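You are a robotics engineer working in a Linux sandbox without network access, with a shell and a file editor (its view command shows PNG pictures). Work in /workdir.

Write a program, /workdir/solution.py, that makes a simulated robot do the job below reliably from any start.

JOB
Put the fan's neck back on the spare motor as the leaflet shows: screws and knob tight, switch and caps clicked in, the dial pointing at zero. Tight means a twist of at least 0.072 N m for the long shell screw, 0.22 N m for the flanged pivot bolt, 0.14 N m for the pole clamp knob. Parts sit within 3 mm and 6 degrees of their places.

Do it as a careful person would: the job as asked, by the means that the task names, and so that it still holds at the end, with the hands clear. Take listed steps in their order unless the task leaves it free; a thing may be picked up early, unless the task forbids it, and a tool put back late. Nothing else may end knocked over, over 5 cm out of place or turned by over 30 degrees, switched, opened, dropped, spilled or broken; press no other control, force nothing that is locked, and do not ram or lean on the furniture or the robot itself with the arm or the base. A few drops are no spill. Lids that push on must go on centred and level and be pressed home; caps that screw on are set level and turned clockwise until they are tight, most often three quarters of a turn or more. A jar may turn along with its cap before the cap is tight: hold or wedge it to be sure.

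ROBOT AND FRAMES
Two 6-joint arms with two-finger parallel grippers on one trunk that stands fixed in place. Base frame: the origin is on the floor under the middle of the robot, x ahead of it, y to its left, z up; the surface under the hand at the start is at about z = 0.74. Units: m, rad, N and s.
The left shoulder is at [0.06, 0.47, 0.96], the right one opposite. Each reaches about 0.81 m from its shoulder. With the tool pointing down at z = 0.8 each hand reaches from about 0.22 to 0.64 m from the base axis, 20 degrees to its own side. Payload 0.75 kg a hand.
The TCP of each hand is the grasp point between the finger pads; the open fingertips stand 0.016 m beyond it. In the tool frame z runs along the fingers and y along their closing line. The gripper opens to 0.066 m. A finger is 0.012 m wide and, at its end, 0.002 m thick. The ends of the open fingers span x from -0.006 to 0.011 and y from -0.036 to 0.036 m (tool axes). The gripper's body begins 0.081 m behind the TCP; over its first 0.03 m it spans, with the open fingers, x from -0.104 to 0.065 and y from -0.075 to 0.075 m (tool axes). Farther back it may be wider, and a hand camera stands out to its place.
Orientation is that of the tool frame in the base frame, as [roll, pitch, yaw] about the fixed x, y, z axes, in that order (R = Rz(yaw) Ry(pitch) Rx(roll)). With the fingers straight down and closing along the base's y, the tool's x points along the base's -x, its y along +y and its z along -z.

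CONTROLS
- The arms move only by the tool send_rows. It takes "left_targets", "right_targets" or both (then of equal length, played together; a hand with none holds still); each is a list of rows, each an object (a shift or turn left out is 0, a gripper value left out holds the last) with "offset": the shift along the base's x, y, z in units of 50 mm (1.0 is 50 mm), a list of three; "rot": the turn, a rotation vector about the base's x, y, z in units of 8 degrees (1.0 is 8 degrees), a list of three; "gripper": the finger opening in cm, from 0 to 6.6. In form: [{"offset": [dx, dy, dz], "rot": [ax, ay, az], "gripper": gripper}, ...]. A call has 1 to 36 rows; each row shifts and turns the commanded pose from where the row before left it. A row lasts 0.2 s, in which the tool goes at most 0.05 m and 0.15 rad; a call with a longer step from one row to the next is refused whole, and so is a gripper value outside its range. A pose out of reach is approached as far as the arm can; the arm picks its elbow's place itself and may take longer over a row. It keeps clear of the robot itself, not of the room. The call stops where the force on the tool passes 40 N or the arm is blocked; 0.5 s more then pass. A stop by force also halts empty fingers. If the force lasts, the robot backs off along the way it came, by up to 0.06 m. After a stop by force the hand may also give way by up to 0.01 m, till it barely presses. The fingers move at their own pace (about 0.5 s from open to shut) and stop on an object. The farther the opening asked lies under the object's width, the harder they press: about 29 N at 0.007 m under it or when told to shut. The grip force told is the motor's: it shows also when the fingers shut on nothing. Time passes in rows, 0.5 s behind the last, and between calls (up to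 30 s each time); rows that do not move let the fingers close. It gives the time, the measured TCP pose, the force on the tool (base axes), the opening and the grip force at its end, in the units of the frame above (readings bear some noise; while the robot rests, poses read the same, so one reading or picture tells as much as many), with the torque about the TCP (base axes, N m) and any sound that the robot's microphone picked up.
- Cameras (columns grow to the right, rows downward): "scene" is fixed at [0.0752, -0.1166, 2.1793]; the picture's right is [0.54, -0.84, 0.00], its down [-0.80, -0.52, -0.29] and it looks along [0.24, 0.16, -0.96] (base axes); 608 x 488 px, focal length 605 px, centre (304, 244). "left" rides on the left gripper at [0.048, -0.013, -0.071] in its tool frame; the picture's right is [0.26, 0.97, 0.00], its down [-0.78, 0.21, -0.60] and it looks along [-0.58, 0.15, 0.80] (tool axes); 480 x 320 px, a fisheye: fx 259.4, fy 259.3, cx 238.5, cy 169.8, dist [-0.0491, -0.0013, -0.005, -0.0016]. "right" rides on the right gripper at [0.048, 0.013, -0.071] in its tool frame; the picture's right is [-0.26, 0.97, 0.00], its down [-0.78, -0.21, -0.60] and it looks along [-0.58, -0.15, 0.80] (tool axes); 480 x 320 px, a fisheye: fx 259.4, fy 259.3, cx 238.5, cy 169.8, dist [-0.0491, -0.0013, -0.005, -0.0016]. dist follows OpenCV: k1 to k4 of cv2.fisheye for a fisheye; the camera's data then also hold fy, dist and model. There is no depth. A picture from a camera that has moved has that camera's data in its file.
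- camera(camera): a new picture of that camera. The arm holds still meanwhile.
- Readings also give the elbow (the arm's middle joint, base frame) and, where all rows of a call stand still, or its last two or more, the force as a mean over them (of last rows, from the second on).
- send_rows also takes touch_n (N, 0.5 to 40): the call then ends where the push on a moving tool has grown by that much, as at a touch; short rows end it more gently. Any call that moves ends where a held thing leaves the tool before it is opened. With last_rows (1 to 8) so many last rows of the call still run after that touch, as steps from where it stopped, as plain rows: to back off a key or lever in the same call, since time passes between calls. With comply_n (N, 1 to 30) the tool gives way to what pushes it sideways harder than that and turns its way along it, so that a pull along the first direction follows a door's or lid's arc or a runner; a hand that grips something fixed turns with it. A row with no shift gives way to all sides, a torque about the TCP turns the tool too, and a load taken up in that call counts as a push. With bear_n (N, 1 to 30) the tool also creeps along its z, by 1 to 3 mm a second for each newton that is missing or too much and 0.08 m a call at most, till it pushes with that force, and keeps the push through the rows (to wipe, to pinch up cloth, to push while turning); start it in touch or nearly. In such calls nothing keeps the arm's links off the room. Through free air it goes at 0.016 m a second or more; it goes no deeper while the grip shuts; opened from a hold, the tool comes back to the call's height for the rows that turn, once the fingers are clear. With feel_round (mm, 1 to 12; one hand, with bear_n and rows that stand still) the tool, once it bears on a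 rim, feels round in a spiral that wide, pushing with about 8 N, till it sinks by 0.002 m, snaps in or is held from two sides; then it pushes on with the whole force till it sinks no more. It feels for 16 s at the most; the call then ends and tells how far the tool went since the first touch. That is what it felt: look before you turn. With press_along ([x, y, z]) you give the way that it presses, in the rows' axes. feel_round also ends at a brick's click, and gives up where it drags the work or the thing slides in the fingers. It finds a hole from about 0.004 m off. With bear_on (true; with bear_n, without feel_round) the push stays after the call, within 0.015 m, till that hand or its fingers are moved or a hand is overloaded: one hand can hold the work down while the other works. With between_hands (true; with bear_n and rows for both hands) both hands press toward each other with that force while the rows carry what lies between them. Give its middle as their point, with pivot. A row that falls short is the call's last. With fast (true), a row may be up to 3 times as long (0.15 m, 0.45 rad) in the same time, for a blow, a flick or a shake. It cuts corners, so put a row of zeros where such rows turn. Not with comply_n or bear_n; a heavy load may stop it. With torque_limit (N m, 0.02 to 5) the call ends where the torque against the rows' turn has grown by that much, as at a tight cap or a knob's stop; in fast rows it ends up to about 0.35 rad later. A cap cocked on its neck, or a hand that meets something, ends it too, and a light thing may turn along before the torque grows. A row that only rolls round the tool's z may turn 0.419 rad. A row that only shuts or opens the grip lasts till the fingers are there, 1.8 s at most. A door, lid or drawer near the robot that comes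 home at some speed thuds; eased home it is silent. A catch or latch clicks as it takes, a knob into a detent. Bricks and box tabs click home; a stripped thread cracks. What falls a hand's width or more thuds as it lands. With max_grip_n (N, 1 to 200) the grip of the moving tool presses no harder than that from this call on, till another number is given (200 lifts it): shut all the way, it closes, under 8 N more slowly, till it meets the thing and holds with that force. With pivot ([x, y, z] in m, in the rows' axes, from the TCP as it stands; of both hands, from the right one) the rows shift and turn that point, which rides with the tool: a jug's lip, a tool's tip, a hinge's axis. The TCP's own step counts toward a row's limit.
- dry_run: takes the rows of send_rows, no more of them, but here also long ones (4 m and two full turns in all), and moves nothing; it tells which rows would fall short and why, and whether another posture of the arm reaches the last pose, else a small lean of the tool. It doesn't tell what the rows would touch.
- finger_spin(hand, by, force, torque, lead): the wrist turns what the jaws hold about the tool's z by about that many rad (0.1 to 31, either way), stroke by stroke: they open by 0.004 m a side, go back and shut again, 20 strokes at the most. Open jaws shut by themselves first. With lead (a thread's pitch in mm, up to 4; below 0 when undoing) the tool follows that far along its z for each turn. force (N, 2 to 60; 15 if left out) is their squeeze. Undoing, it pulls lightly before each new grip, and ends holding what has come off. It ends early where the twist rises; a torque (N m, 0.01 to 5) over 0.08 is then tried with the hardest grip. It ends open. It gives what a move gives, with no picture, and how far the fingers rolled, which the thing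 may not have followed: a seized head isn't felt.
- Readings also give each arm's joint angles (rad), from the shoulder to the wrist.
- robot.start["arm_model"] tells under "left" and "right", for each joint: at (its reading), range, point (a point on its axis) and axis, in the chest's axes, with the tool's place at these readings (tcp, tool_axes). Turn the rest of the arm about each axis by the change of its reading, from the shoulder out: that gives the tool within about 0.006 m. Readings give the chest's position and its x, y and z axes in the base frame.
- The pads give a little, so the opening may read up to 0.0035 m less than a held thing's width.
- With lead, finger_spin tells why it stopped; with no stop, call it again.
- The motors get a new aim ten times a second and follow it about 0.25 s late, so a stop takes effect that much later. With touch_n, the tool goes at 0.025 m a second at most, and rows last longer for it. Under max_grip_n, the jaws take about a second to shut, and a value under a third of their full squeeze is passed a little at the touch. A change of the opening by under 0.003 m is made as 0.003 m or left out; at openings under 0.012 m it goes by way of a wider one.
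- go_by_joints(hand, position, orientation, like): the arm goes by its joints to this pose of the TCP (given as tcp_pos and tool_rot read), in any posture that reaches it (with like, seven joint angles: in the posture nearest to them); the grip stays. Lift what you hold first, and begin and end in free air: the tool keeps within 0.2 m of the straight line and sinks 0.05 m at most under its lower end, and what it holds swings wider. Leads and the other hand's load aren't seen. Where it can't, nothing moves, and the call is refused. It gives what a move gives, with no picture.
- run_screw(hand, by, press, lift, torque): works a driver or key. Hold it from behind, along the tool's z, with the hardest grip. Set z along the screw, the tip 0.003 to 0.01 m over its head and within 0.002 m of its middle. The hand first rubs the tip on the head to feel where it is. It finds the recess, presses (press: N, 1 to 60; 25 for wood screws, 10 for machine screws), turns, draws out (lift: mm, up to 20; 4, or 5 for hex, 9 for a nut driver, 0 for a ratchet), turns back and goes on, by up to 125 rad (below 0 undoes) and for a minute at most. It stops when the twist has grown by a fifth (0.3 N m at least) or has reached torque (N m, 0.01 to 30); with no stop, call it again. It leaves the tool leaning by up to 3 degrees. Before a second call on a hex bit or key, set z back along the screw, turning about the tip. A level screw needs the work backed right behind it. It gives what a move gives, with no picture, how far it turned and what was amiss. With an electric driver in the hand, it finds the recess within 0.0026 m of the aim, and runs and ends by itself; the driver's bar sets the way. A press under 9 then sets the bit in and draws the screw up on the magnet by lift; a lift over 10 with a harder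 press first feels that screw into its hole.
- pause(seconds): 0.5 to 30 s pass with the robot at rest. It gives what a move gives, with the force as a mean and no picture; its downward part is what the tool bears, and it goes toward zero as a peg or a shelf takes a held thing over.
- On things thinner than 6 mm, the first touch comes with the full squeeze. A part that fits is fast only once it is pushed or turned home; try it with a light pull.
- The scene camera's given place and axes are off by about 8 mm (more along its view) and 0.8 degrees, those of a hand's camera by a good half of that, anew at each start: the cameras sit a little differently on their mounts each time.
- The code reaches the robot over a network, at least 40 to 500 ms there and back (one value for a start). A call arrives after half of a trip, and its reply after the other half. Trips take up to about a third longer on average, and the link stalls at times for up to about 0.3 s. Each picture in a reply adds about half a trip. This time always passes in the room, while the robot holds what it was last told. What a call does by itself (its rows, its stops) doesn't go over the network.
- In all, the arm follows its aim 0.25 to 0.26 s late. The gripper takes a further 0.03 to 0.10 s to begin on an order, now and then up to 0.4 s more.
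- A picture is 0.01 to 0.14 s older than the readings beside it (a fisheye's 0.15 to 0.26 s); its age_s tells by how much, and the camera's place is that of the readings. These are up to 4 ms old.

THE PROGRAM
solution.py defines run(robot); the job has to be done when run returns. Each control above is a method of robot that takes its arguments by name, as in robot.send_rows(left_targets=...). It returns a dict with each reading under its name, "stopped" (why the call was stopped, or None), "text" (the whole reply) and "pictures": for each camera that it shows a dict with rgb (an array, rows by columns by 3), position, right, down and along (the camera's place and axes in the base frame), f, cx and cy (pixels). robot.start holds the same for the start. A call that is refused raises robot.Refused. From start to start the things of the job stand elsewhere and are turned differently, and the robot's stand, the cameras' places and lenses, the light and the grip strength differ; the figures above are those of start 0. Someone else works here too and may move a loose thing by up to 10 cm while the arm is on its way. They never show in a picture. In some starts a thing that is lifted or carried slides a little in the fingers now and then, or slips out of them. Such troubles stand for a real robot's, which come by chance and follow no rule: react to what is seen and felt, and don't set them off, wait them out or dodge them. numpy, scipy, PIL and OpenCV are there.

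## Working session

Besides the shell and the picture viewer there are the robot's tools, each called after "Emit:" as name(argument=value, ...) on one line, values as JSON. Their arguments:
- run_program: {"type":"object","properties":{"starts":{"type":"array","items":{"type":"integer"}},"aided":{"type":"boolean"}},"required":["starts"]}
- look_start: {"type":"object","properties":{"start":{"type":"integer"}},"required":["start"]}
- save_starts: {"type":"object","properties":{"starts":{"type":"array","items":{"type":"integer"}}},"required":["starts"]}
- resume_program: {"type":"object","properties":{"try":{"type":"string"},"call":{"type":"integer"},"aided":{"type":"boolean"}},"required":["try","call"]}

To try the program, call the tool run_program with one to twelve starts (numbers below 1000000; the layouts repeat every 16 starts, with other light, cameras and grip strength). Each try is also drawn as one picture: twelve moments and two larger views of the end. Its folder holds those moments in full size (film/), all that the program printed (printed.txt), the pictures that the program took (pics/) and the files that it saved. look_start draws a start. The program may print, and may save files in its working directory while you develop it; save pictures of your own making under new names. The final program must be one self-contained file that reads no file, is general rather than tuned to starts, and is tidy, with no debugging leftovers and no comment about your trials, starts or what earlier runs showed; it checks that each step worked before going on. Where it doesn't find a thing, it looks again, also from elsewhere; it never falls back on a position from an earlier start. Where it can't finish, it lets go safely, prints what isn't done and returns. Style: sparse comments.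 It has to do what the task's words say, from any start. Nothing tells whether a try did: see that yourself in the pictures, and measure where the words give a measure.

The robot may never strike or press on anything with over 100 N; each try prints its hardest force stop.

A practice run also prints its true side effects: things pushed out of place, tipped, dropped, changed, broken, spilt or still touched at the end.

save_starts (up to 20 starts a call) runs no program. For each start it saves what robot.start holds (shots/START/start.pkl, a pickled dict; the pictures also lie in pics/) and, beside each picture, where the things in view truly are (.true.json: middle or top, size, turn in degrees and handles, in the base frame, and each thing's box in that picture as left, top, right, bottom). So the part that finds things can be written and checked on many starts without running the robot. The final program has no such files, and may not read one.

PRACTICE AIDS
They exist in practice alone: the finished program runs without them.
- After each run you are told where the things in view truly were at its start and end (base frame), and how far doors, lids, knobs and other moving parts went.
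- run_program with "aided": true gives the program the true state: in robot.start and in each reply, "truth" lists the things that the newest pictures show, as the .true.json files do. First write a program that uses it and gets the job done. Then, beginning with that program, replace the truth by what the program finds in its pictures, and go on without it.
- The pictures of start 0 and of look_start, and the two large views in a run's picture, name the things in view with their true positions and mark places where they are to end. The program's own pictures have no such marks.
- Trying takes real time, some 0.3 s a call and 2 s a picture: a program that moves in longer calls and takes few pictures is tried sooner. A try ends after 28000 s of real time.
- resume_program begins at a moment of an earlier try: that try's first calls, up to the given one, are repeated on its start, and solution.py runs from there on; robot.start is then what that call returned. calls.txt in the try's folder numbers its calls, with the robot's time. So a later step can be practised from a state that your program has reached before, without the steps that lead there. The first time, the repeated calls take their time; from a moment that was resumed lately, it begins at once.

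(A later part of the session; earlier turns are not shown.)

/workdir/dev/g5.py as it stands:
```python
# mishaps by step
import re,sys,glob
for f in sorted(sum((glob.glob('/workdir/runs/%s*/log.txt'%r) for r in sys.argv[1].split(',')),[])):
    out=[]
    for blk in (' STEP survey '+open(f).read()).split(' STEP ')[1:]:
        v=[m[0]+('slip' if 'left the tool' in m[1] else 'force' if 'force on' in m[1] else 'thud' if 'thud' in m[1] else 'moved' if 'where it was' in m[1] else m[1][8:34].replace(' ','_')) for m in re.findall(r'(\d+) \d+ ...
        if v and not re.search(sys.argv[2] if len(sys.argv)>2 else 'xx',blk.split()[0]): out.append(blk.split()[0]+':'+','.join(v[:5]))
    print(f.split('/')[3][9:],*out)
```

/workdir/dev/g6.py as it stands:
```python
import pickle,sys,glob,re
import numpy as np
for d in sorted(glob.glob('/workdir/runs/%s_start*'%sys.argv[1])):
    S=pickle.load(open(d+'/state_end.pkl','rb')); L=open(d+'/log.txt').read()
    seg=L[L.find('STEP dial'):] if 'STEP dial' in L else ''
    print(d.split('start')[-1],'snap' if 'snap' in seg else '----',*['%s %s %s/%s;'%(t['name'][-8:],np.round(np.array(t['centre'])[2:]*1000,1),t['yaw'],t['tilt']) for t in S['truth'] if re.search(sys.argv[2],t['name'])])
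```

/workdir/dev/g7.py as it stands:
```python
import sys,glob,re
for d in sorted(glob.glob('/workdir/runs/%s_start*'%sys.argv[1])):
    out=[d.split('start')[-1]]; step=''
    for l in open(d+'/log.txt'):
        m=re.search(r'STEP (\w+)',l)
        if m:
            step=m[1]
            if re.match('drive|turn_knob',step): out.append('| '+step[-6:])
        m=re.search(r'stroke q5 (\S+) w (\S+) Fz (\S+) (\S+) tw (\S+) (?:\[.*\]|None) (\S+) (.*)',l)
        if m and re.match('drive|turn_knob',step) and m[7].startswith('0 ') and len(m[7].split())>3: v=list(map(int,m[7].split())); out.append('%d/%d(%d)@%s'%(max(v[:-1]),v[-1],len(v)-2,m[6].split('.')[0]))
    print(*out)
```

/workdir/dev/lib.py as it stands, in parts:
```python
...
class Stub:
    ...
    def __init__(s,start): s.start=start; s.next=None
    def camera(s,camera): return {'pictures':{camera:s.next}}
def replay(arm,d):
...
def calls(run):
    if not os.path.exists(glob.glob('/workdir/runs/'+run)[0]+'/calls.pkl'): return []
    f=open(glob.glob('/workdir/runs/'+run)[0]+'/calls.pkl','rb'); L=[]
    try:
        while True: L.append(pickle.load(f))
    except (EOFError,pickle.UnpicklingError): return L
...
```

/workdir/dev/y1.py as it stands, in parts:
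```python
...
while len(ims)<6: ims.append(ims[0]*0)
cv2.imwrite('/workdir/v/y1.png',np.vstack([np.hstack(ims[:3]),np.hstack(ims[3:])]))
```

Emit:
run_program(starts=[177,178,179,180,229,189,188,170,171,174,175,176], aided=true)

```text
start 177: the program ran to its end; ended at 332 s after 227 calls; force stops 2, the hardest at 50 N; side effects: neck driver is still touched; picture: runs/041_start177/film.png
truly, at the start (base frame, m): toothed tilt ring middle [0.448, -0.105, 0.744], turned -165.0 degrees; lower neck shell middle [0.401, 0.296, 0.757], turned -85.0 degrees; black capacitor middle [0.558, 0.041, 0.755], turned 132.0 degrees; orange terminal block middle [0.471, 0.212, 0.752], turned 23.0 degrees; black pole sleeve middle [0.307, 0.102, 0.756], turned -17.0 degrees; upper neck shell middle [0.347, 0.461, 0.758], turned 145.0 degrees; red fibre washer middle [0.292, -0.098, 0.742], turned -89.0 degrees; rotary speed switch middle [0.479, -0.04, 0.771], turned -48.0 degrees; long shell screw middle [0.555, -0.042, 0.766], turned -90.0 degrees; long shell screw middle [0.555, -0.07, 0.766], turned -90.0 degrees; flanged pivot bolt middle [0.35, -0.188, 0.747], turned -29.0 degrees; grey pivot cap middle [0.451, -0.181, 0.747], turned 91.0 degrees; pointer dial middle [0.366, -0.121, 0.751], turned -176.0 degrees; rubber cord bush middle [0.457, 0.024, 0.749], turned -122.0 degrees; pole clamp knob middle [0.592, -0.212, 0.753], turned -6.0 degrees; yellow cross screwdriver middle [0.519, -0.225, 0.848], turned 83.0 degrees
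truly, at the end (base frame, m): toothed tilt ring middle [0.448, -0.105, 0.744], turned -165.0 degrees; lower neck shell middle [0.401, 0.296, 0.757], turned -85.0 degrees; black capacitor middle [0.558, 0.041, 0.755], turned 132.0 degrees; orange terminal block middle [0.471, 0.212, 0.752], turned 23.0 degrees; black pole sleeve middle [0.307, 0.102, 0.756], turned -17.0 degrees; upper neck shell middle [0.347, 0.461, 0.758], turned 145.0 degrees; red fibre washer middle [0.292, -0.098, 0.742], turned -89.0 degrees; rotary speed switch middle [0.479, -0.04, 0.771], turned -48.0 degrees; long shell screw middle [0.555, -0.042, 0.766], turned -90.0 degrees; long shell screw middle [0.555, -0.07, 0.766], turned -90.0 degrees; flanged pivot bolt middle [0.35, -0.188, 0.747], turned -29.0 degrees; grey pivot cap middle [0.451, -0.181, 0.747], turned 91.0 degrees; pointer dial middle [0.366, -0.121, 0.751], turned -176.0 degrees; rubber cord bush middle [0.457, 0.024, 0.749], turned -122.0 degrees; pole clamp knob middle [0.592, -0.212, 0.753], turned -6.0 degrees; yellow cross screwdriver middle [0.517, -0.229, 0.873], turned 69.0 degrees

start 178: the program ran to its end; ended at 2114 s after 812 calls; force stops 0; side effects: neck driver on the floor; picture: runs/041_start178/film.png
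truly, at the start (base frame, m): toothed tilt ring middle [0.543, 0.132, 0.744], turned -62.0 degrees; lower neck shell middle [0.484, 0.416, 0.757], turned -75.0 degrees; black capacitor middle [0.344, -0.026, 0.755], turned -145.0 degrees; orange terminal block middle [0.395, -0.008, 0.752], turned 124.0 degrees; black pole sleeve middle [0.338, 0.413, 0.756], turned 9.0 degrees; upper neck shell middle [0.416, 0.599, 0.758], turned 66.0 degrees; red fibre washer middle [0.347, 0.028, 0.742], turned -106.0 degrees; rotary speed switch middle [0.462, 0.123, 0.754], turned -151.0 degrees; flanged pivot bolt middle [0.506, 0.143, 0.747], turned 95.0 degrees; grey pivot cap middle [0.447, -0.218, 0.747], turned -52.0 degrees; pointer dial middle [0.474, -0.053, 0.751], turned -175.0 degrees; rubber cord bush middle [0.27, 0.154, 0.749], turned -150.0 degrees; pole clamp knob middle [0.604, -0.101, 0.753], turned -80.0 degrees; yellow cross screwdriver middle [0.519, -0.125, 0.848], turned 83.0 degrees
truly, at the end (base frame, m): toothed tilt ring middle [0.543, 0.132, 0.744], turned -62.0 degrees; lower neck shell middle [0.484, 0.416, 0.757], turned -75.0 degrees; black capacitor middle [0.344, -0.026, 0.755], turned -145.0 degrees; orange terminal block middle [0.395, -0.008, 0.752], turned 124.0 degrees; black pole sleeve middle [0.338, 0.413, 0.756], turned 9.0 degrees; upper neck shell middle [0.416, 0.599, 0.758], turned 66.0 degrees; red fibre washer middle [0.347, 0.028, 0.742], turned -106.0 degrees; rotary speed switch middle [0.462, 0.123, 0.754], turned -151.0 degrees; long shell screw middle [0.555, 0.058, 0.766], turned -90.0 degrees; long shell screw middle [0.555, 0.03, 0.766], turned -90.0 degrees; flanged pivot bolt middle [0.506, 0.143, 0.747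], turned 95.0 degrees; grey pivot cap middle [0.447, -0.218, 0.747], turned -52.0 degrees; pointer dial middle [0.474, -0.053, 0.751], turned -175.0 degrees; rubber cord bush middle [0.27, 0.154, 0.749], turned -150.0 degrees; pole clamp knob middle [0.604, -0.101, 0.753], turned -80.0 degrees; new propeller middle [0.368, -0.516, 0.757], turned -40.0 degrees

start 179: the program ran to its end; ended at 678 s after 329 calls; force stops 0; side effects: none; picture: runs/041_start179/film.png
truly, at the start (base frame, m): toothed tilt ring middle [0.46, -0.199, 0.744], turned -86.0 degrees; lower neck shell middle [0.344, 0.428, 0.757], turned 116.0 degrees; black capacitor middle [0.279, 0.221, 0.755], turned -24.0 degrees; orange terminal block middle [0.409, 0.213, 0.752], turned -40.0 degrees; black pole sleeve middle [0.391, 0.043, 0.756], turned -176.0 degrees; upper neck shell middle [0.313, 0.626, 0.758], turned 71.0 degrees; red fibre washer middle [0.23, 0.034, 0.742], turned -117.0 degrees; rotary speed switch middle [0.426, 0.125, 0.754], turned 141.0 degrees; long shell screw middle [0.505, 0.108, 0.766], turned -90.0 degrees; long shell screw middle [0.505, 0.08, 0.766], turned -90.0 degrees; flanged pivot bolt middle [0.525, -0.015, 0.747], turned -140.0 degrees; grey pivot cap middle [0.384, -0.057, 0.747], turned -66.0 degrees; pointer dial middle [0.46, 0.033, 0.751], turned -77.0 degrees; rubber cord bush middle [0.297, 0.071, 0.749], turned 103.0 degrees; pole clamp knob middle [0.587, 0.036, 0.753], turned -15.0 degrees; yellow cross screwdriver middle [0.469, -0.075, 0.848], turned 83.0 degrees
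truly, at the end (base frame, m): toothed tilt ring middle [0.46, -0.199, 0.744], turned -86.0 degrees; lower neck shell middle [0.344, 0.428, 0.757], turned 116.0 degrees; black capacitor middle [0.279, 0.221, 0.755], turned -24.0 degrees; orange terminal block middle [0.409, 0.213, 0.752], turned -40.0 degrees; black pole sleeve middle [0.391, 0.043, 0.756], turned -176.0 degrees; upper neck shell middle [0.313, 0.626, 0.758], turned 71.0 degrees; red fibre washer middle [0.23, 0.034, 0.742], turned -117.0 degrees; rotary speed switch middle [0.426, 0.125, 0.754], turned 141.0 degrees; long shell screw middle [0.505, 0.108, 0.766], turned -90.0 degrees; long shell screw middle [0.505, 0.08, 0.766], turned -90.0 degrees; flanged pivot bolt middle [0.525, -0.015, 0.747], turned -140.0 degrees; grey pivot cap middle [0.384, -0.057, 0.747], turned -66.0 degrees; pointer dial middle [0.46, 0.033, 0.751], turned -77.0 degrees; rubber cord bush middle [0.297, 0.071, 0.749], turned 103.0 degrees; pole clamp knob middle [0.587, 0.036, 0.753], turned -15.0 degrees; new propeller middle [0.318, -0.466, 0.757], turned -40.0 degrees

start 180: the program ran to its end; ended at 1131 s after 628 calls; force stops 0; side effects: none; picture: runs/041_start180/film.png
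truly, at the start (base frame, m): toothed tilt ring middle [0.348, -0.101, 0.744], turned -146.0 degrees; lower neck shell middle [0.429, 0.473, 0.757], turned 18.0 degrees; black capacitor middle [0.302, 0.246, 0.755], turned -19.0 degrees; orange terminal block middle [0.466, -0.066, 0.752], turned -158.0 degrees; black pole sleeve middle [0.285, 0.352, 0.756], turned -16.0 degrees; upper neck shell middle [0.46, 0.652, 0.758], turned 91.0 degrees; red fibre washer middle [0.329, -0.028, 0.742], turned -75.0 degrees; rotary speed switch middle [0.483, 0.164, 0.754], turned -4.0 degrees; flanged pivot bolt middle [0.313, 0.07, 0.747], turned -145.0 degrees; grey pivot cap middle [0.411, 0.038, 0.747], turned 62.0 degrees; pointer dial middle [0.399, 0.107, 0.751], turned -79.0 degrees; rubber cord bush middle [0.532, 0.241, 0.749], turned -175.0 degrees; pole clamp knob middle [0.507, 0.113, 0.753], turned -10.0 degrees; yellow cross screwdriver middle [0.519, -0.025, 0.848], turned 83.0 degrees; new propeller middle [0.368, -0.416, 0.757], turned -40.0 degrees
truly, at the end (base frame, m): toothed tilt ring middle [0.348, -0.101, 0.744], turned -146.0 degrees; lower neck shell middle [0.429, 0.473, 0.757], turned 18.0 degrees; black capacitor middle [0.302, 0.246, 0.755], turned -19.0 degrees; orange terminal block middle [0.466, -0.066, 0.752], turned -158.0 degrees; black pole sleeve middle [0.285, 0.352, 0.756], turned -16.0 degrees; upper neck shell middle [0.46, 0.652, 0.758], turned 91.0 degrees; red fibre washer middle [0.329, -0.028, 0.742], turned -75.0 degrees; rotary speed switch middle [0.483, 0.164, 0.754], turned -4.0 degrees; long shell screw middle [0.555, 0.158, 0.766], turned -90.0 degrees; long shell screw middle [0.555, 0.13, 0.766], turned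 -90.0 degrees; flanged pivot bolt middle [0.313, 0.07, 0.747], turned -145.0 degrees; grey pivot cap middle [0.411, 0.038, 0.747], turned 62.0 degrees; pointer dial middle [0.399, 0.107, 0.751], turned -79.0 degrees; rubber cord bush middle [0.532, 0.241, 0.749], turned -175.0 degrees; pole clamp knob middle [0.507, 0.113, 0.753], turned -10.0 degrees; black guard pin middle [0.391, -0.61, 0.876], turned -90.0 degrees

start 229: the program ran to its end; ended at 2087 s after 1566 calls; force stops 1, the hardest at 40 N; side effects: none; picture: runs/041_start229/film.png
truly, at the start (base frame, m): toothed tilt ring middle [0.304, -0.081, 0.744], turned 172.0 degrees; lower neck shell middle [0.396, 0.304, 0.757], turned -92.0 degrees; black capacitor middle [0.427, -0.305, 0.755], turned 100.0 degrees; orange terminal block middle [0.515, 0.048, 0.752], turned 177.0 degrees; black pole sleeve middle [0.31, 0.212, 0.756], turned 105.0 degrees; upper neck shell middle [0.43, 0.453, 0.758], turned 58.0 degrees; red fibre washer middle [0.322, -0.14, 0.747], turned -113.0 degrees; rotary speed switch middle [0.474, -0.046, 0.754], turned 62.0 degrees; flanged pivot bolt middle [0.376, 0.124, 0.757], turned -104.0 degrees; grey pivot cap middle [0.399, -0.1, 0.747], turned -168.0 degrees; pointer dial middle [0.435, -0.234, 0.751], turned -80.0 degrees; rubber cord bush middle [0.483, -0.139, 0.749], turned -112.0 degrees; pole clamp knob middle [0.632, -0.196, 0.753], turned 147.0 degrees; yellow cross screwdriver middle [0.519, -0.225, 0.848], turned 83.0 degrees
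truly, at the end (base frame, m): toothed tilt ring middle [0.51, 0.131, 0.802], turned -127.0 degrees; lower neck shell middle [0.429, 0.131, 0.803], turned -90.0 degrees; upper neck shell middle [0.409, 0.131, 0.834], turned -90.0 degrees; long shell screw middle [0.438, 0.166, 0.827], turned 169.0 degrees; long shell screw middle [0.438, 0.096, 0.827], turned -10.0 degrees; grey pivot cap middle [0.51, 0.13, 0.823], turned -107.0 degrees; pointer dial middle [0.438, 0.131, 0.858], turned -90.0 degrees; rubber cord bush middle [0.467, 0.131, 0.856], turned -50.0 degrees; pole clamp knob middle [0.358, 0.131, 0.85], turned 140.0 degrees; new propeller middle [0.368, -0.616, 0.757], turned -40.0 degrees; yellow cross screwdriver middle [0.519, -0.226, 0.848], turned 76.0 degrees; black guard pin middle [0.392, -0.81, 0.876], turned -90.0 degrees

start 189: the program ran to its end; ended at 1914 s after 1462 calls; force stops 0; side effects: none; picture: runs/041_start189/film.png
truly, at the start (base frame, m): toothed tilt ring middle [0.695, -0.307, 0.744], turned -5.0 degrees; lower neck shell middle [0.494, 0.167, 0.757], turned -82.0 degrees; black capacitor middle [0.384, -0.395, 0.755], turned 152.0 degrees; orange terminal block middle [0.328, 0.12, 0.752], turned 139.0 degrees; black pole sleeve middle [0.663, -0.205, 0.756], turned -48.0 degrees; upper neck shell middle [0.404, 0.382, 0.758], turned 144.0 degrees; red fibre washer middle [0.334, -0.329, 0.742], turned -103.0 degrees; rotary speed switch middle [0.484, -0.085, 0.754], turned -2.0 degrees; flanged pivot bolt middle [0.66, -0.266, 0.747], turned -81.0 degrees; grey pivot cap middle [0.385, -0.243, 0.747], turned 70.0 degrees; pointer dial middle [0.501, -0.264, 0.751], turned 38.0 degrees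; rubber cord bush middle [0.521, -0.136, 0.749], turned 126.0 degrees; pole clamp knob middle [0.482, -0.19, 0.753], turned 154.0 degrees; yellow cross screwdriver middle [0.519, -0.325, 0.848], turned 83.0 degrees
truly, at the end (base frame, m): toothed tilt ring middle [0.51, 0.031, 0.802], turned -20.0 degrees; lower neck shell middle [0.429, 0.032, 0.803], turned -91.0 degrees; upper neck shell middle [0.408, 0.033, 0.834], turned -91.0 degrees; rotary speed switch middle [0.438, 0.032, 0.827], turned -91.0 degrees; long shell screw middle [0.438, 0.067, 0.827], turned -44.0 degrees; long shell screw middle [0.437, -0.003, 0.827], turned -94.0 degrees; grey pivot cap middle [0.51, 0.03, 0.823], turned -35.0 degrees; pointer dial middle [0.438, 0.032, 0.858], turned -89.0 degrees; rubber cord bush middle [0.466, 0.032, 0.856], turned 171.0 degrees; pole clamp knob middle [0.357, 0.034, 0.85], turned 179.0 degrees; yellow cross screwdriver middle [0.52, -0.326, 0.848], turned 93.0 degrees; new propeller middle [0.368, -0.716, 0.757], turned -40.0 degrees

start 188: the program ran to its end; ended at 5826 s after 3351 calls; force stops 4, the hardest at 40 N; side effects: none; picture: runs/041_start188/film.png
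truly, at the start (base frame, m): toothed tilt ring middle [0.296, -0.024, 0.744], turned 44.0 degrees; lower neck shell middle [0.415, 0.333, 0.757], turned -118.0 degrees; black capacitor middle [0.49, -0.031, 0.755], turned -98.0 degrees; orange terminal block middle [0.303, 0.2, 0.752], turned 54.0 degrees; black pole sleeve middle [0.628, 0.032, 0.756], turned -171.0 degrees; upper neck shell middle [0.361, 0.579, 0.758], turned -83.0 degrees; red fibre washer middle [0.38, -0.013, 0.742], turned -93.0 degrees; rotary speed switch middle [0.498, 0.118, 0.754], turned 153.0 degrees; long shell screw middle [0.555, 0.008, 0.766], turned -90.0 degrees; long shell screw middle [0.555, -0.02, 0.766], turned -90.0 degrees; flanged pivot bolt middle [0.321, 0.035, 0.749], turned -100.0 degrees; grey pivot cap middle [0.442, -0.158, 0.747], turned -40.0 degrees; pointer dial middle [0.404, -0.072, 0.751], turned -119.0 degrees; rubber cord bush middle [0.403, -0.266, 0.749], turned -106.0 degrees; pole clamp knob middle [0.638, -0.11, 0.753], turned -64.0 degrees; yellow cross screwdriver middle [0.519, -0.175, 0.848], turned 83.0 degrees
truly, at the end (base frame, m): toothed tilt ring middle [0.509, 0.18, 0.802], turned 104.0 degrees; lower neck shell middle [0.464, 0.042, 0.793], turned 131.0 degrees; black pole sleeve middle [0.412, 0.002, 0.772], turned 136.0 degrees; upper neck shell middle [0.447, 0.037, 0.76], turned 131.0 degrees; red fibre washer middle [0.51, 0.18, 0.808], turned -151.0 degrees; grey pivot cap middle [0.51, 0.18, 0.823], turned 51.0 degrees; pointer dial middle [0.432, 0.176, 0.803], turned -145.0 degrees; rubber cord bush middle [0.278, 0.068, 0.749], turned -79.0 degrees; pole clamp knob middle [0.357, 0.177, 0.809], turned 0.0 degrees;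 new propeller middle [0.368, -0.566, 0.757], turned -40.0 degrees; black guard pin middle [0.392, -0.76, 0.876], turned -90.0 degrees; yellow cross screwdriver middle [0.519, -0.176, 0.848], turned 76.0 degrees; leaflet middle [0.656, 0.563, 0.873], turned -88.0 degrees
FAILED bush the cord bush doesn't go into its place
FAILED knob the clamp knob can't be found
FAILED dial the dial can't be found

start 170: the program ran to its end; ended at 2430 s after 1565 calls; force stops 1, the hardest at 40 N; side effects: none; picture: runs/041_start170/film.png
truly, at the start (base frame, m): toothed tilt ring middle [0.445, -0.339, 0.744], turned 69.0 degrees; lower neck shell middle [0.355, 0.249, 0.757], turned 26.0 degrees; black capacitor middle [0.615, -0.196, 0.755], turned 129.0 degrees; orange terminal block middle [0.478, -0.075, 0.752], turned 114.0 degrees; black pole sleeve middle [0.635, -0.059, 0.756], turned 90.0 degrees; upper neck shell middle [0.431, 0.461, 0.758], turned 110.0 degrees; red fibre washer middle [0.267, -0.186, 0.742], turned -80.0 degrees; rotary speed switch middle [0.467, -0.017, 0.754], turned -23.0 degrees; flanged pivot bolt middle [0.324, -0.081, 0.747], turned 3.0 degrees; grey pivot cap middle [0.323, -0.328, 0.747], turned 98.0 degrees; pointer dial middle [0.467, -0.172, 0.751], turned -6.0 degrees; rubber cord bush middle [0.418, -0.096, 0.749], turned -174.0 degrees; pole clamp knob middle [0.596, -0.257, 0.753], turned 165.0 degrees; yellow cross screwdriver middle [0.519, -0.275, 0.848], turned 83.0 degrees
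truly, at the end (base frame, m): toothed tilt ring middle [0.51, 0.08, 0.802], turned -8.0 degrees; lower neck shell middle [0.429, 0.081, 0.803], turned -91.0 degrees; upper neck shell middle [0.409, 0.081, 0.834], turned -91.0 degrees; long shell screw middle [0.439, 0.116, 0.827], turned -44.0 degrees; grey pivot cap middle [0.51, 0.08, 0.823], turned -163.0 degrees; pointer dial middle [0.438, 0.081, 0.858], turned -90.0 degrees; rubber cord bush middle [0.467, 0.08, 0.856], turned -136.0 degrees; pole clamp knob middle [0.358, 0.082, 0.85], turned 89.0 degrees; new propeller middle [0.368, -0.666, 0.757], turned -40.0 degrees; yellow cross screwdriver middle [0.522, -0.276, 0.848], turned 112.0 degrees; leaflet middle [0.674, 0.445, 0.873], turned -82.0 degrees

start 171: the program ran to its end; ended at 1818 s after 1412 calls; force stops 0; side effects: none; picture: runs/041_start171/film.png
truly, at the start (base frame, m): toothed tilt ring middle [0.48, -0.148, 0.744], turned 77.0 degrees; lower neck shell middle [0.579, 0.463, 0.757], turned 180.0 degrees; black capacitor middle [0.44, 0.468, 0.755], turned -3.0 degrees; orange terminal block middle [0.471, 0.213, 0.752], turned -41.0 degrees; black pole sleeve middle [0.334, -0.083, 0.756], turned 46.0 degrees; upper neck shell middle [0.424, 0.646, 0.758], turned 12.0 degrees; red fibre washer middle [0.352, -0.013, 0.742], turned -76.0 degrees; rotary speed switch middle [0.478, 0.143, 0.754], turned 128.0 degrees; long shell screw middle [0.555, 0.108, 0.766], turned -90.0 degrees; long shell screw middle [0.555, 0.08, 0.766], turned -90.0 degrees; flanged pivot bolt middle [0.305, 0.044, 0.747], turned 63.0 degrees; grey pivot cap middle [0.276, 0.044, 0.747], turned -110.0 degrees; pointer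 dial middle [0.473, 0.058, 0.751], turned 1.0 degrees; rubber cord bush middle [0.347, 0.178, 0.755], turned -87.0 degrees; pole clamp knob middle [0.467, -0.021, 0.753], turned -137.0 degrees; yellow cross screwdriver middle [0.519, -0.075, 0.848], turned 83.0 degrees
truly, at the end (base frame, m): toothed tilt ring middle [0.51, 0.28, 0.802], turned 151.0 degrees; lower neck shell middle [0.429, 0.28, 0.803], turned -90.0 degrees; black pole sleeve middle [0.363, 0.28, 0.816], turned 90.0 degrees; upper neck shell middle [0.408, 0.28, 0.834], turned -91.0 degrees; long shell screw middle [0.438, 0.315, 0.827], turned -104.0 degrees; grey pivot cap middle [0.51, 0.28, 0.823], turned -50.0 degrees; pointer dial middle [0.438, 0.28, 0.858], turned -91.0 degrees; rubber cord bush middle [0.466, 0.279, 0.856], turned -73.0 degrees; pole clamp knob middle [0.357, 0.28, 0.85], turned 133.0 degrees; black guard pin middle [0.391, -0.66, 0.876], turned -90.0 degrees; new propeller middle [0.368, -0.466, 0.757], turned -40.0 degrees; cracked propeller middle [0.458, -0.779, 0.874], turned -70.0 degrees; small rear guard middle [0.465, -0.77, 0.855], turned -90.0 degrees; small guard nut middle [0.455, -0.77, 0.842], turned -90.0 degrees; black guard pin middle [0.582, -0.77, 0.876], turned -90.0 degrees; black guard pin middle [0.392, -0.88, 0.876], turned -90.0 degrees

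start 174: the program ran to its end; ended at 2298 s after 1622 calls; force stops 0; side effects: none; picture: runs/041_start174/film.png
truly, at the start (base frame, m): toothed tilt ring middle [0.347, -0.323, 0.744], turned 141.0 degrees; lower neck shell middle [0.423, 0.301, 0.757], turned 161.0 degrees; black capacitor middle [0.568, 0.009, 0.755], turned 92.0 degrees; orange terminal block middle [0.289, 0.163, 0.752], turned 127.0 degrees; black pole sleeve middle [0.448, -0.385, 0.756], turned 113.0 degrees; upper neck shell middle [0.472, 0.559, 0.758], turned -120.0 degrees; red fibre washer middle [0.443, -0.14, 0.742], turned -83.0 degrees; rotary speed switch middle [0.473, 0.048, 0.754], turned -173.0 degrees; flanged pivot bolt middle [0.405, -0.259, 0.747], turned -166.0 degrees; grey pivot cap middle [0.268, -0.076, 0.747], turned -19.0 degrees; pointer dial middle [0.424, -0.085, 0.751], turned -84.0 degrees; rubber cord bush middle [0.519, 0.004, 0.749], turned 130.0 degrees; pole clamp knob middle [0.65, -0.16, 0.753], turned 57.0 degrees; yellow cross screwdriver middle [0.519, -0.225, 0.848], turned 83.0 degrees
truly, at the end (base frame, m): toothed tilt ring middle [0.51, 0.131, 0.802], turned -114.0 degrees; lower neck shell middle [0.429, 0.132, 0.803], turned -91.0 degrees; upper neck shell middle [0.409, 0.132, 0.834], turned -90.0 degrees; long shell screw middle [0.438, 0.167, 0.827], turned -147.0 degrees; grey pivot cap middle [0.51, 0.13, 0.823], turned 57.0 degrees; pointer dial middle [0.438, 0.132, 0.858], turned -91.0 degrees; rubber cord bush middle [0.467, 0.131, 0.856], turned 130.0 degrees; pole clamp knob middle [0.358, 0.132, 0.85], turned 52.0 degrees; new propeller middle [0.368, -0.616, 0.757], turned -40.0 degrees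; yellow cross screwdriver middle [0.52, -0.225, 0.848], turned 98.0 degrees; black guard pin middle [0.391, -0.81, 0.876], turned -90.0 degrees; leaflet middle [0.716, 0.443, 0.873], turned -90.0 degrees

start 175: the program ran to its end; ended at 2304 s after 1525 calls; force stops 0; side effects: none; picture: runs/041_start175/film.png
truly, at the start (base frame, m): toothed tilt ring middle [0.386, -0.28, 0.744], turned -112.0 degrees; lower neck shell middle [0.445, 0.368, 0.757], turned -53.0 degrees; black capacitor middle [0.381, 0.058, 0.755], turned 163.0 degrees; orange terminal block middle [0.383, -0.027, 0.752], turned 95.0 degrees; black pole sleeve middle [0.26, 0.284, 0.756], turned -175.0 degrees; upper neck shell middle [0.329, 0.558, 0.758], turned 104.0 degrees; red fibre washer middle [0.307, -0.085, 0.742], turned -62.0 degrees; rotary speed switch middle [0.451, 0.046, 0.754], turned -146.0 degrees; long shell screw middle [0.505, 0.008, 0.766], turned -90.0 degrees; flanged pivot bolt middle [0.542, -0.093, 0.747], turned 16.0 degrees; grey pivot cap middle [0.367, -0.108, 0.747], turned 79.0 degrees; pointer dial middle [0.428, -0.107, 0.751], turned -122.0 degrees; rubber cord bush middle [0.29, 0.116, 0.749], turned -1.0 degrees; pole clamp knob middle [0.531, -0.16, 0.753], turned 46.0 degrees; yellow cross screwdriver middle [0.469, -0.175, 0.848], turned 83.0 degrees
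truly, at the end (base frame, m): toothed tilt ring middle [0.46, 0.18, 0.802], turned -37.0 degrees; lower neck shell middle [0.379, 0.181, 0.803], turned -91.0 degrees; upper neck shell middle [0.359, 0.182, 0.834], turned -91.0 degrees; long shell screw middle [0.388, 0.216, 0.827], turned -63.0 degrees; grey pivot cap middle [0.46, 0.18, 0.823], turned 124.0 degrees; pointer dial middle [0.388, 0.181, 0.858], turned -91.0 degrees; rubber cord bush middle [0.417, 0.181, 0.856], turned 17.0 degrees; pole clamp knob middle [0.308, 0.183, 0.85], turned -54.0 degrees; new propeller middle [0.318, -0.566, 0.757], turned -40.0 degrees; black guard pin middle [0.341, -0.76, 0.876], turned -90.0 degrees; yellow cross screwdriver middle [0.472, -0.174, 0.848], turned 115.0 degrees; cracked propeller middle [0.408, -0.879, 0.874], turned -70.0 degrees; small rear guard middle [0.415, -0.87, 0.855], turned -90.0 degrees; small guard nut middle [0.405, -0.87, 0.842], turned -90.0 degrees

start 176: the program ran to its end; ended at 2338 s after 1475 calls; force stops 0; side effects: none; picture: runs/041_start176/film.png
truly, at the start (base frame, m): toothed tilt ring middle [0.457, -0.153, 0.744], turned -11.0 degrees; lower neck shell middle [0.422, 0.265, 0.757], turned -178.0 degrees; black capacitor middle [0.443, -0.033, 0.755], turned 148.0 degrees; orange terminal block middle [0.651, -0.177, 0.752], turned 129.0 degrees; black pole sleeve middle [0.282, 0.139, 0.756], turned 0.0 degrees; upper neck shell middle [0.369, 0.482, 0.758], turned 23.0 degrees; red fibre washer middle [0.305, -0.096, 0.742], turned -71.0 degrees; rotary speed switch middle [0.507, 0.049, 0.754], turned -71.0 degrees; long shell screw middle [0.555, -0.042, 0.766], turned -90.0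 degrees; flanged pivot bolt middle [0.441, 0.069, 0.747], turned 49.0 degrees; grey pivot cap middle [0.361, -0.179, 0.747], turned -90.0 degrees; pointer dial middle [0.364, -0.094, 0.751], turned -29.0 degrees; rubber cord bush middle [0.26, -0.222, 0.749], turned -77.0 degrees; pole clamp knob middle [0.555, -0.134, 0.769], turned -90.0 degrees; yellow cross screwdriver middle [0.519, -0.225, 0.848], turned 83.0 degrees
truly, at the end (base frame, m): toothed tilt ring middle [0.51, 0.13, 0.802], turned 92.0 degrees; lower neck shell middle [0.429, 0.131, 0.803], turned -91.0 degrees; upper neck shell middle [0.409, 0.131, 0.834], turned -91.0 degrees; long shell screw middle [0.439, 0.166, 0.827], turned 110.0 degrees; grey pivot cap middle [0.51, 0.13, 0.823], turned -16.0 degrees; pointer dial middle [0.438, 0.131, 0.858], turned -90.0 degrees; rubber cord bush middle [0.467, 0.13, 0.856], turned -37.0 degrees; pole clamp knob middle [0.358, 0.132, 0.85], turned 4.0 degrees; new propeller middle [0.368, -0.616, 0.757], turned -40.0 degrees; yellow cross screwdriver middle [0.522, -0.226, 0.848], turned 106.0 degrees; leaflet middle [0.703, 0.499, 0.873], turned -81.0 degrees
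```

```bash
cd /workdir; python dev/g5.py 041 | cut -c1-400; python dev/g6.py 041 dial; python dev/g7.py 041
```

```text
170 sleeve:392force upper:450slip turn_bolt:1073slip
171 turn_bolt:980slip knob:1200the_clamp_knob_doesn't_lie dial:1371moved
174 terminal:255moved bolt:1019the_pivot_bolt_isn't_in_th
175 switch:169moved
176
177 drop:98dropped_on_purpose,100pped_in_row_5_(right_hand),104pped_in_row_5_(right_hand),108pped_in_row_5_(right_hand),112pped_in_row_5_(right_hand)
178 drop:116thud,117thud,117dropped_on_purpose,290the_screwdriver_can't_be_f,458the_screwdriver_can't_be_f
179 drop:106dropped_on_purpose,195the_screwdriver_doesn't_li
180 drop:126thud,128dropped_on_purpose,161the_screwdriver_isn't_in_t,346the_screwdriver_can't_be_f,526slip
188 sleeve:324force,327force,330force,346the_pole_sleeve_doesn't_li washer:810slip,857force,862slip bolt:978moved bush:1871ush_the_cord_bush_doesn't_ knob:1942moved,2009moved,2189the_clamp_knob_can't_be_fo,2373the_clamp_knob_can't_be_fo,2556the_clamp_knob_can't_be_fo dial:2635moved,2817the_dial_can't_be_found,3002the_dial_can't_be_found,3177the_dial_can't_be_found,3346the_dial_can't_be_found
189 upper:314slip turn_screw2:539slip,579slip turn_bolt:950slip
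229 lower:135the_pivot_bolt_doesn't_lie washer:906force turn_bolt:1101slip
170 snap ter dial [858.] -90.0/0;
171 snap ter dial [858.] -91.0/0;
174 snap ter dial [858.] -91.0/0;
175 snap ter dial [858.] -91.0/0;
176 snap ter dial [858.] -90.0/0;
177 ---- ter dial [751.] -176.0/0;
178 ---- ter dial [751.] -175.0/0;
179 ---- ter dial [751.] -77.0/0;
180 ---- ter dial [751.] -79.0/0;
188 ---- ter dial [803.] -145.0/88;
189 snap ter dial [858.] -89.0/0;
229 snap ter dial [858.] -90.0/0;
170 | screw1 26/22(10)@-43 | screw2 24/21(13)@-78 | e_bolt 46/45(15)@112 | n_knob 11/-3(19)@76 14/4(21)@124 38/44(6)@89
171 | screw1 26/22(8)@-104 | screw2 24/26(12)@-27 | e_bolt 44/40(7)@106 | n_knob 16/6(20)@122 17/5(22)@-179 43/38(6)@133
174 | screw1 24/19(11)@-147 | screw2 24/22(10)@-43 | e_bolt 45/43(6)@103 | n_knob 17/-3(21)@36 17/-2(21)@99 34/33(5)@52
175 | screw1 23/23(12)@-63 | screw2 25/14(8)@-108 | e_bolt 45/42(11)@157 | n_knob 15/10(22)@-24 19/11(22)@34 36/35(8)@-54
176 | screw1 26/23(12)@110 | screw2 22/14(8)@-39 | e_bolt 45/38(9)@148 | n_knob 16/-3(21)@-20 17/11(22)@28 34/24(4)@4
177
178
179
180
188 | screw1 24/19(6)@95 | screw2 22/17(8)@-129 | e_bolt 45/41(10)@160
189 | screw1 24/18(8)@-44 | screw2 24/22(8)@-95 | e_bolt 53/44(19)@-153 | n_knob 12/1(21)@154 17/2(21)@-147 44/38(7)@179
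229 | screw1 25/21(7)@168 | screw2 22/17(6)@-11 | e_bolt 47/47(10)@175 | n_knob 13/4(20)@127 13/0(21)@-175 37/39(5)@140
```

```bash
cd /workdir; grep "STEP\|FAILED\|TROUBLE\|RESULT" runs/041_start188/log.txt | cut -c1-140 | head -50
```

```text
83 190s STEP ring real 419 cpu 39
120 242s RESULT ring est-true 1.0,0.0,-0.3 tilt 0/0 yaw 1/104.0
120 242s STEP lower real 453 cpu 41
153 281s RESULT lower est-true -0.5,1.0,-0.3 tilt 0/0 yaw 1/-90.0
153 281s STEP switch real 484 cpu 44
218 363s RESULT switch est-true 0.2,0.3,-0.1 tilt 0/0 yaw -89/-90.0
218 363s STEP terminal real 552 cpu 51
246 396s RESULT terminal est-true 1.7,-0.2,0.4 tilt 0/0 yaw 91/90.0
246 396s STEP capacitor real 575 cpu 52
314 479s RESULT capacitor est-true 1.4,-1.8,-0.6 tilt 0/0 yaw 91/-90.0
314 479s STEP sleeve real 631 cpu 54
325 508s TROUBLE the left arm was stopped
328 512s TROUBLE the left arm was stopped
331 516s TROUBLE the left arm was stopped
346 544s TROUBLE the pole sleeve doesn't lie as it was set down
398 624s RESULT sleeve est-true 0.6,0.7,0.6 tilt 90/36 yaw -168/-91.0
398 624s STEP upper real 766 cpu 80
428 659s RESULT upper est-true -0.9,-0.7,0.0 tilt 0/0 yaw 0/-91.0
428 659s STEP screw1 real 799 cpu 81
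482 717s STEP turn_screw1 real 857 cpu 83
545 829s RESULT screw1 est-true 0.3,-0.2,-0.5 tilt 0/0 yaw 1/147.0
545 829s STEP screw2 real 973 cpu 84
591 883s STEP turn_screw2 real 1023 cpu 86
654 992s STEP drive_screw1 real 1134 cpu 86
726 1079s STEP drive_screw2 real 1211 cpu 89
797 1161s RESULT screw2 est-true -0.5,-1.0,0.3 tilt 0/0 yaw 0/-129.0
797 1161s STEP washer real 1288 cpu 92
811 1182s TROUBLE the left arm was stopped
858 1256s TROUBLE the left arm was stopped
863 1265s TROUBLE the left arm was stopped
975 1474s RESULT washer est-true 0.0,0.0,9.9 tilt 0/0 yaw 1/-151.0
975 1474s STEP bolt real 1560 cpu 128
978 1483s TROUBLE the pivot bolt isn't where it was
1130 1793s STEP turn_bolt real 1810 cpu 180
1245 1949s STEP drive_bolt real 1928 cpu 181
1343 2076s RESULT bolt est-true 0.0,0.0,-0.0 tilt 0/0 yaw 1/160.0
1343 2076s STEP bush real 2039 cpu 184
1871 2653s FAILED bush the cord bush doesn't go into its place
1874 2657s RESULT bush est-true 190.0,110.6,105.9 tilt 0/0 yaw 0/-79.0
1874 2657s STEP cap real 2539 cpu 214
1936 2738s RESULT cap est-true 0.0,0.0,-0.8 tilt 0/0 yaw 1/51.0
1936 2738s STEP knob real 2594 cpu 216
1942 2756s TROUBLE the clamp knob isn't where it was
2009 2876s TROUBLE the clamp knob isn't where it was
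2189 3283s TROUBLE the clamp knob can't be found
2373 3725s TROUBLE the clamp knob can't be found
2556 4129s TROUBLE the clamp knob can't be found
2556 4129s FAILED knob the clamp knob can't be found
2559 4136s RESULT knob est-true 1.2,2.3,40.0 tilt 0/0 yaw 0/0.0
2559 4136s STEP dial real 3502 cpu 387
```

```bash
cd /workdir; W=175 dev/L 041_start188 "STEP washer" "STEP bolt" | head -40; W=175 dev/L 041_start229 "STEP washer" "STEP bolt" | head -30
```

```text
797 1161s STEP washer real 1288 cpu 92
797 1161s route washer 0.22 left direct tilt 7 slope -0 w 27 open 34
802 1172s refine washer n 210 score 0.53 moved 0.2,0.5,-0.5 0.3,0.2,-0.0 est-true -0.4,0.9,-0.2 tilt 1/0 yaw -90/-93.0
809 1180s gripped -0.8,-0.0,0.3 rot -0.2,-0.0,0.3 F 1.0,-0.6,3.4 w 26.0 z 18.3
810 1181s TEXT stopped in row 3 (left hand): the held thing left the tool; the commanded pose is now the measured one
811 1182s TROUBLE the left arm was stopped
825 1213s route washer 0.54 left direct tilt 0 slope -0 w 27 open 34
829 1227s refine washer n 214 score 0.43 moved 0.0,-0.3,-0.3 -0.3,0.3,-0.0 est-true -0.5,-0.4,-0.8 tilt 0/0 yaw -90/-92.0
840 1237s gripped 0.6,-0.0,-1.1 rot -0.4,-0.1,0.1 F -12.0,16.4,3.4 w 26.8 z 16.1
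842 1239s grasp washer n 186 score 0.27 moved 0.3,0.5,0.1 1.0,-0.7,0.0 est-true 1.0,0.5,-1.2 tilt 1/0 yaw -90/-92.0
845 1243s grasp washer n 181 score 0.34 moved 0.3,0.2,-0.4 -0.1,-0.6,0.0 est-true 0.4,0.2,0.4 tilt 1/1 yaw -119/-133.0
856 1254s inserted 0.8,0.1,-0.1 rot 0.1,0.1,-0.1 F -3.4,2.6,11.1 w 26.3 z 92.9
857 1255s TEXT stopped in row 1 (left hand): the force on the tool passed its limit at 40 N (the readings are from after the stop); the commanded pose is now the measured one
858 1256s TROUBLE the left arm was stopped
861 1259s grasp washer n 223 score 0.26 moved -1.4,-0.2,1.3 2.2,-6.4,-0.1 est-true 4.5,1.2,-3.6 tilt 6/17 yaw -119/-132.0
862 1264s TEXT heard: thud stopped in row 8 (left hand): the held thing left the tool; the commanded pose is now the measured one
863 1265s TROUBLE the left arm was stopped
921 1390s route washer 0.33 right via tilt 0 slope 0 w 27 open 34
926 1413s refine washer n 206 score 0.37 moved 1.1,-0.6,0.0 -0.1,-0.1,-0.0 est-true 0.3,-0.4,0.2 tilt 0/0 yaw -135/149.0
930 1418s gripped -1.2,-1.0,-0.6 rot -0.1,0.1,-0.3 F -15.9,-11.9,3.0 w 26.9 z 16.2
932 1420s grasp washer n 189 score 0.33 moved 0.1,0.0,-0.1 0.6,-0.3,-0.0 est-true -0.1,0.9,0.3 tilt 1/0 yaw -135/149.0
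944 1434s refine washer n 225 score 0.47 moved -0.1,0.7,-0.0 -0.0,0.0,0.0 est-true 1.1,-0.0,0.0 tilt 0/0 yaw -120/164.0
944 1434s route washer 0.15 left direct tilt 0 slope -0 w 27 open 34
949 1445s refine washer n 213 score 0.43 moved -0.8,-0.1,-0.4 0.2,-0.0,0.0 est-true 0.3,-0.1,-0.3 tilt 0/0 yaw -120/164.0
958 1455s gripped 0.6,-0.6,-0.4 rot -0.0,-0.4,0.2 F -4.1,8.3,4.1 w 26.8 z 17.3
960 1457s grasp washer n 188 score 0.43 moved 0.2,-0.1,-0.1 -0.1,-0.0,0.0 est-true 0.9,-0.5,-0.2 tilt 0/0 yaw -120/164.0
963 1461s grasp washer n 188 score 0.44 moved -0.2,0.2,0.4 -0.2,0.7,-0.0 est-true 0.9,0.6,0.4 tilt 1/0 yaw -74/-150.0
971 1469s inserted -0.4,1.3,-2.9 rot 0.1,0.2,0.1 F 2.7,-0.5,4.9 w 26.8 z 90.2
975 1474s refine washer n 184 score 0.36 moved -1.9,0.3,-0.8 -0.0,-0.3,-0.0 est-true -1.9,0.3,9.2 tilt 0/0 yaw -74/-151.0
975 1474s refine washer n 197 score 0.39 moved -1.7,0.3,-2.1 -3.0,-5.8,-0.1 est-true -1.7,0.3,7.8 tilt 7/0 yaw -74/-151.0
975 1474s RESULT washer est-true 0.0,0.0,9.9 tilt 0/0 yaw 1/-151.0
975 1474s STEP bolt real 1560 cpu 128
871 1205s STEP washer real 1065 cpu 100
871 1205s route washer 0.25 right via tilt 8 slope 1 w 27 open 34
875 1217s refine washer n 194 score 0.47 moved -0.2,-1.7,0.2 0.1,-0.2,0.0 est-true -0.1,-1.3,-0.3 tilt 15/22 yaw -105/-113.0
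880 1223s gripped 0.1,0.3,0.1 rot 0.2,-0.2,-0.1 F 4.1,5.9,5.5 w 26.7 z 22.1
882 1224s grasp washer n 173 score 0.38 moved 0.8,1.8,0.4 -4.7,1.5,0.1 est-true 0.2,0.4,-0.4 tilt 20/23 yaw -105/-112.0
896 1238s refine washer n 202 score 0.46 moved 0.0,-0.5,0.0 0.0,-0.0,-0.0 est-true 0.6,-0.2,0.1 tilt 0/0 yaw -90/-97.0
896 1238s route washer 0.15 left direct tilt 0 slope 0 w 27 open 34
901 1251s refine washer n 220 score 0.51 moved -0.0,-0.1,0.1 0.2,-0.0,0.0 est-true 0.6,-0.3,0.2 tilt 0/0 yaw -90/-97.0
906 1256s TEXT stopped in row 1 (left hand): the force on the tool passed its limit at 40 N (the readings are from after the stop); the commanded pose is now the measured one
907 1257s TROUBLE the left arm was stopped
921 1282s route washer 0.18 left direct tilt 0 slope 0 w 27 open 34
926 1296s refine washer n 220 score 0.49 moved -0.8,0.5,0.3 0.0,0.0,0.0 est-true -0.5,0.0,-0.0 tilt 0/0 yaw -90/-91.0
935 1304s gripped 1.0,-2.4,-0.3 rot -0.6,-0.3,-0.1 F -3.4,7.2,3.8 w 26.0 z 17.7
937 1306s grasp washer n 189 score 0.55 moved 0.2,0.2,0.6 1.3,-0.2,0.0 est-true 0.5,0.4,0.4 tilt 1/0 yaw -90/-91.0
940 1313s grasp washer n 189 score 0.45 moved -0.1,0.1,0.2 -0.6,0.1,-0.0 est-true 0.3,0.2,1.2 tilt 1/1 yaw 15/15.0
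951 1324s inserted -0.5,0.5,0.3 rot -0.2,0.5,0.3 F 6.8,-4.9,12.2 w 26.0 z 93.2
955 1328s refine washer n 203 score 0.46 moved -0.5,0.5,0.0 0.3,-0.3,0.0 est-true 0.5,0.5,-0.0 tilt 0/0 yaw 15/15.0
955 1328s refine washer n 203 score 0.45 moved 0.6,0.2,-3.1 1.9,-5.9,0.0 est-true 1.6,0.2,-3.2 tilt 6/0 yaw 15/15.0
955 1328s RESULT washer est-true 1.0,0.0,-0.0 tilt 0/0 yaw 0/15.0
955 1328s STEP bolt real 1164 cpu 107
```

```bash
cd /workdir; sed -n '/^845 /,/^863 /p' runs/041_start188/log.txt | cut -c1-330; grep -n "^85[4-9]\|^86[0-2]" runs/041_start188/calls.txt | cut -c1-260; sed -n '/^901 /,/^907 /p' runs/041_start229/log.txt | cut -c1-330; grep "^90[4-6]" runs/041_start229/calls.txt | cut -c1-260; cat > dev/y7.py <<'EOF'
import sys
from lib import *
run=sys.argv[1]; want=[int(a) for a in sys.argv[2:]]
ims=[]
for n,name,k,r in calls(run):
    if name=='camera' and n in want:
        im=r['pictures'][k['camera']]['rgb'][::-1,::-1,::-1].copy(); cv2.putText(im,str(n),(5,20),0,.7,(0,255,255),2); ims.append(im)
while len(ims)%3: ims.append(ims[0]*0)
cv2.imwrite('/workdir/v/y1.png',np.vstack([np.hstack(ims[i:i+3]) for i in range(0,len(ims),3)]))
EOF
cd dev; python y7.py 041_start188 845 861 975
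```

```text
845 1243s grasp washer n 181 score 0.34 moved 0.3,0.2,-0.4 -0.1,-0.6,0.0 est-true 0.4,0.2,0.4 tilt 1/1 yaw -119/-133.0
848 1247s settled 0.3,-0.4,1.4 rot -0.1,-0.3,-0.2 F -6.3,3.6,-3.3 w 26.3 z 98.0
   s 1.4,-1.0,4.2 Fz4;   s 0.3,-0.4,0.9 Fz3;   s 0.2,-0.3,0.3 Fz4;   s -0.1,0.9,0.7 Fz4;   s -0.1,0.9,0.7 Fz6;   s -0.1,0.9,0.7 Fz5;   s 0.3,0.6,1.4 Fz7;   s 0.6,0.4,1.4 Fz11;856 1254s inserted 0.8,0.1,-0.1 rot 0.1,0.1,-0.1 F -3.4,2.6,11.1 w 26.3 z 92.9
857 1255s TEXT stopped in row 1 (left hand): the force on the tool passed its limit at 40 N (the readings are from after the stop); the commanded pose is now the measured one
858 1256s TROUBLE the left arm was stopped
861 1259s grasp washer n 223 score 0.26 moved -1.4,-0.2,1.3 2.2,-6.4,-0.1 est-true 4.5,1.2,-3.6 tilt 6/17 yaw -119/-132.0
862 1264s TEXT heard: thud stopped in row 8 (left hand): the held thing left the tool; the commanded pose is now the measured one
863 1265s TROUBLE the left arm was stopped
854:854 1252.2 s go_by_joints
855:855 1253.0 s go_by_joints
856:856 1253.8 s go_by_joints
857:857 1254.9 s send_rows
858:858 1255.8 s go_by_joints
859:859 1256.8 s send_rows
860:860 1259.3 s send_rows
861:861 1259.4 s camera
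862:862 1264.2 s send_rows
901 1251s refine washer n 220 score 0.51 moved -0.0,-0.1,0.1 0.2,-0.0,0.0 est-true 0.6,-0.3,0.2 tilt 0/0 yaw -90/-97.0
903 1253s settled 0.3,0.3,3.8 rot -0.3,-0.1,0.0 F -5.7,11.5,4.4 w 43.7 z 22.0
   s 2.0,-3.4,3.6 Fz5;   s 1.3,-1.8,0.5 Fz2;906 1256s TEXT stopped in row 1 (left hand): the force on the tool passed its limit at 40 N (the readings are from after the stop); the commanded pose is now the measured one
907 1257s TROUBLE the left arm was stopped
904 1254.1 s go_by_joints
905 1254.9 s go_by_joints
906 1256.4 s send_rows
```

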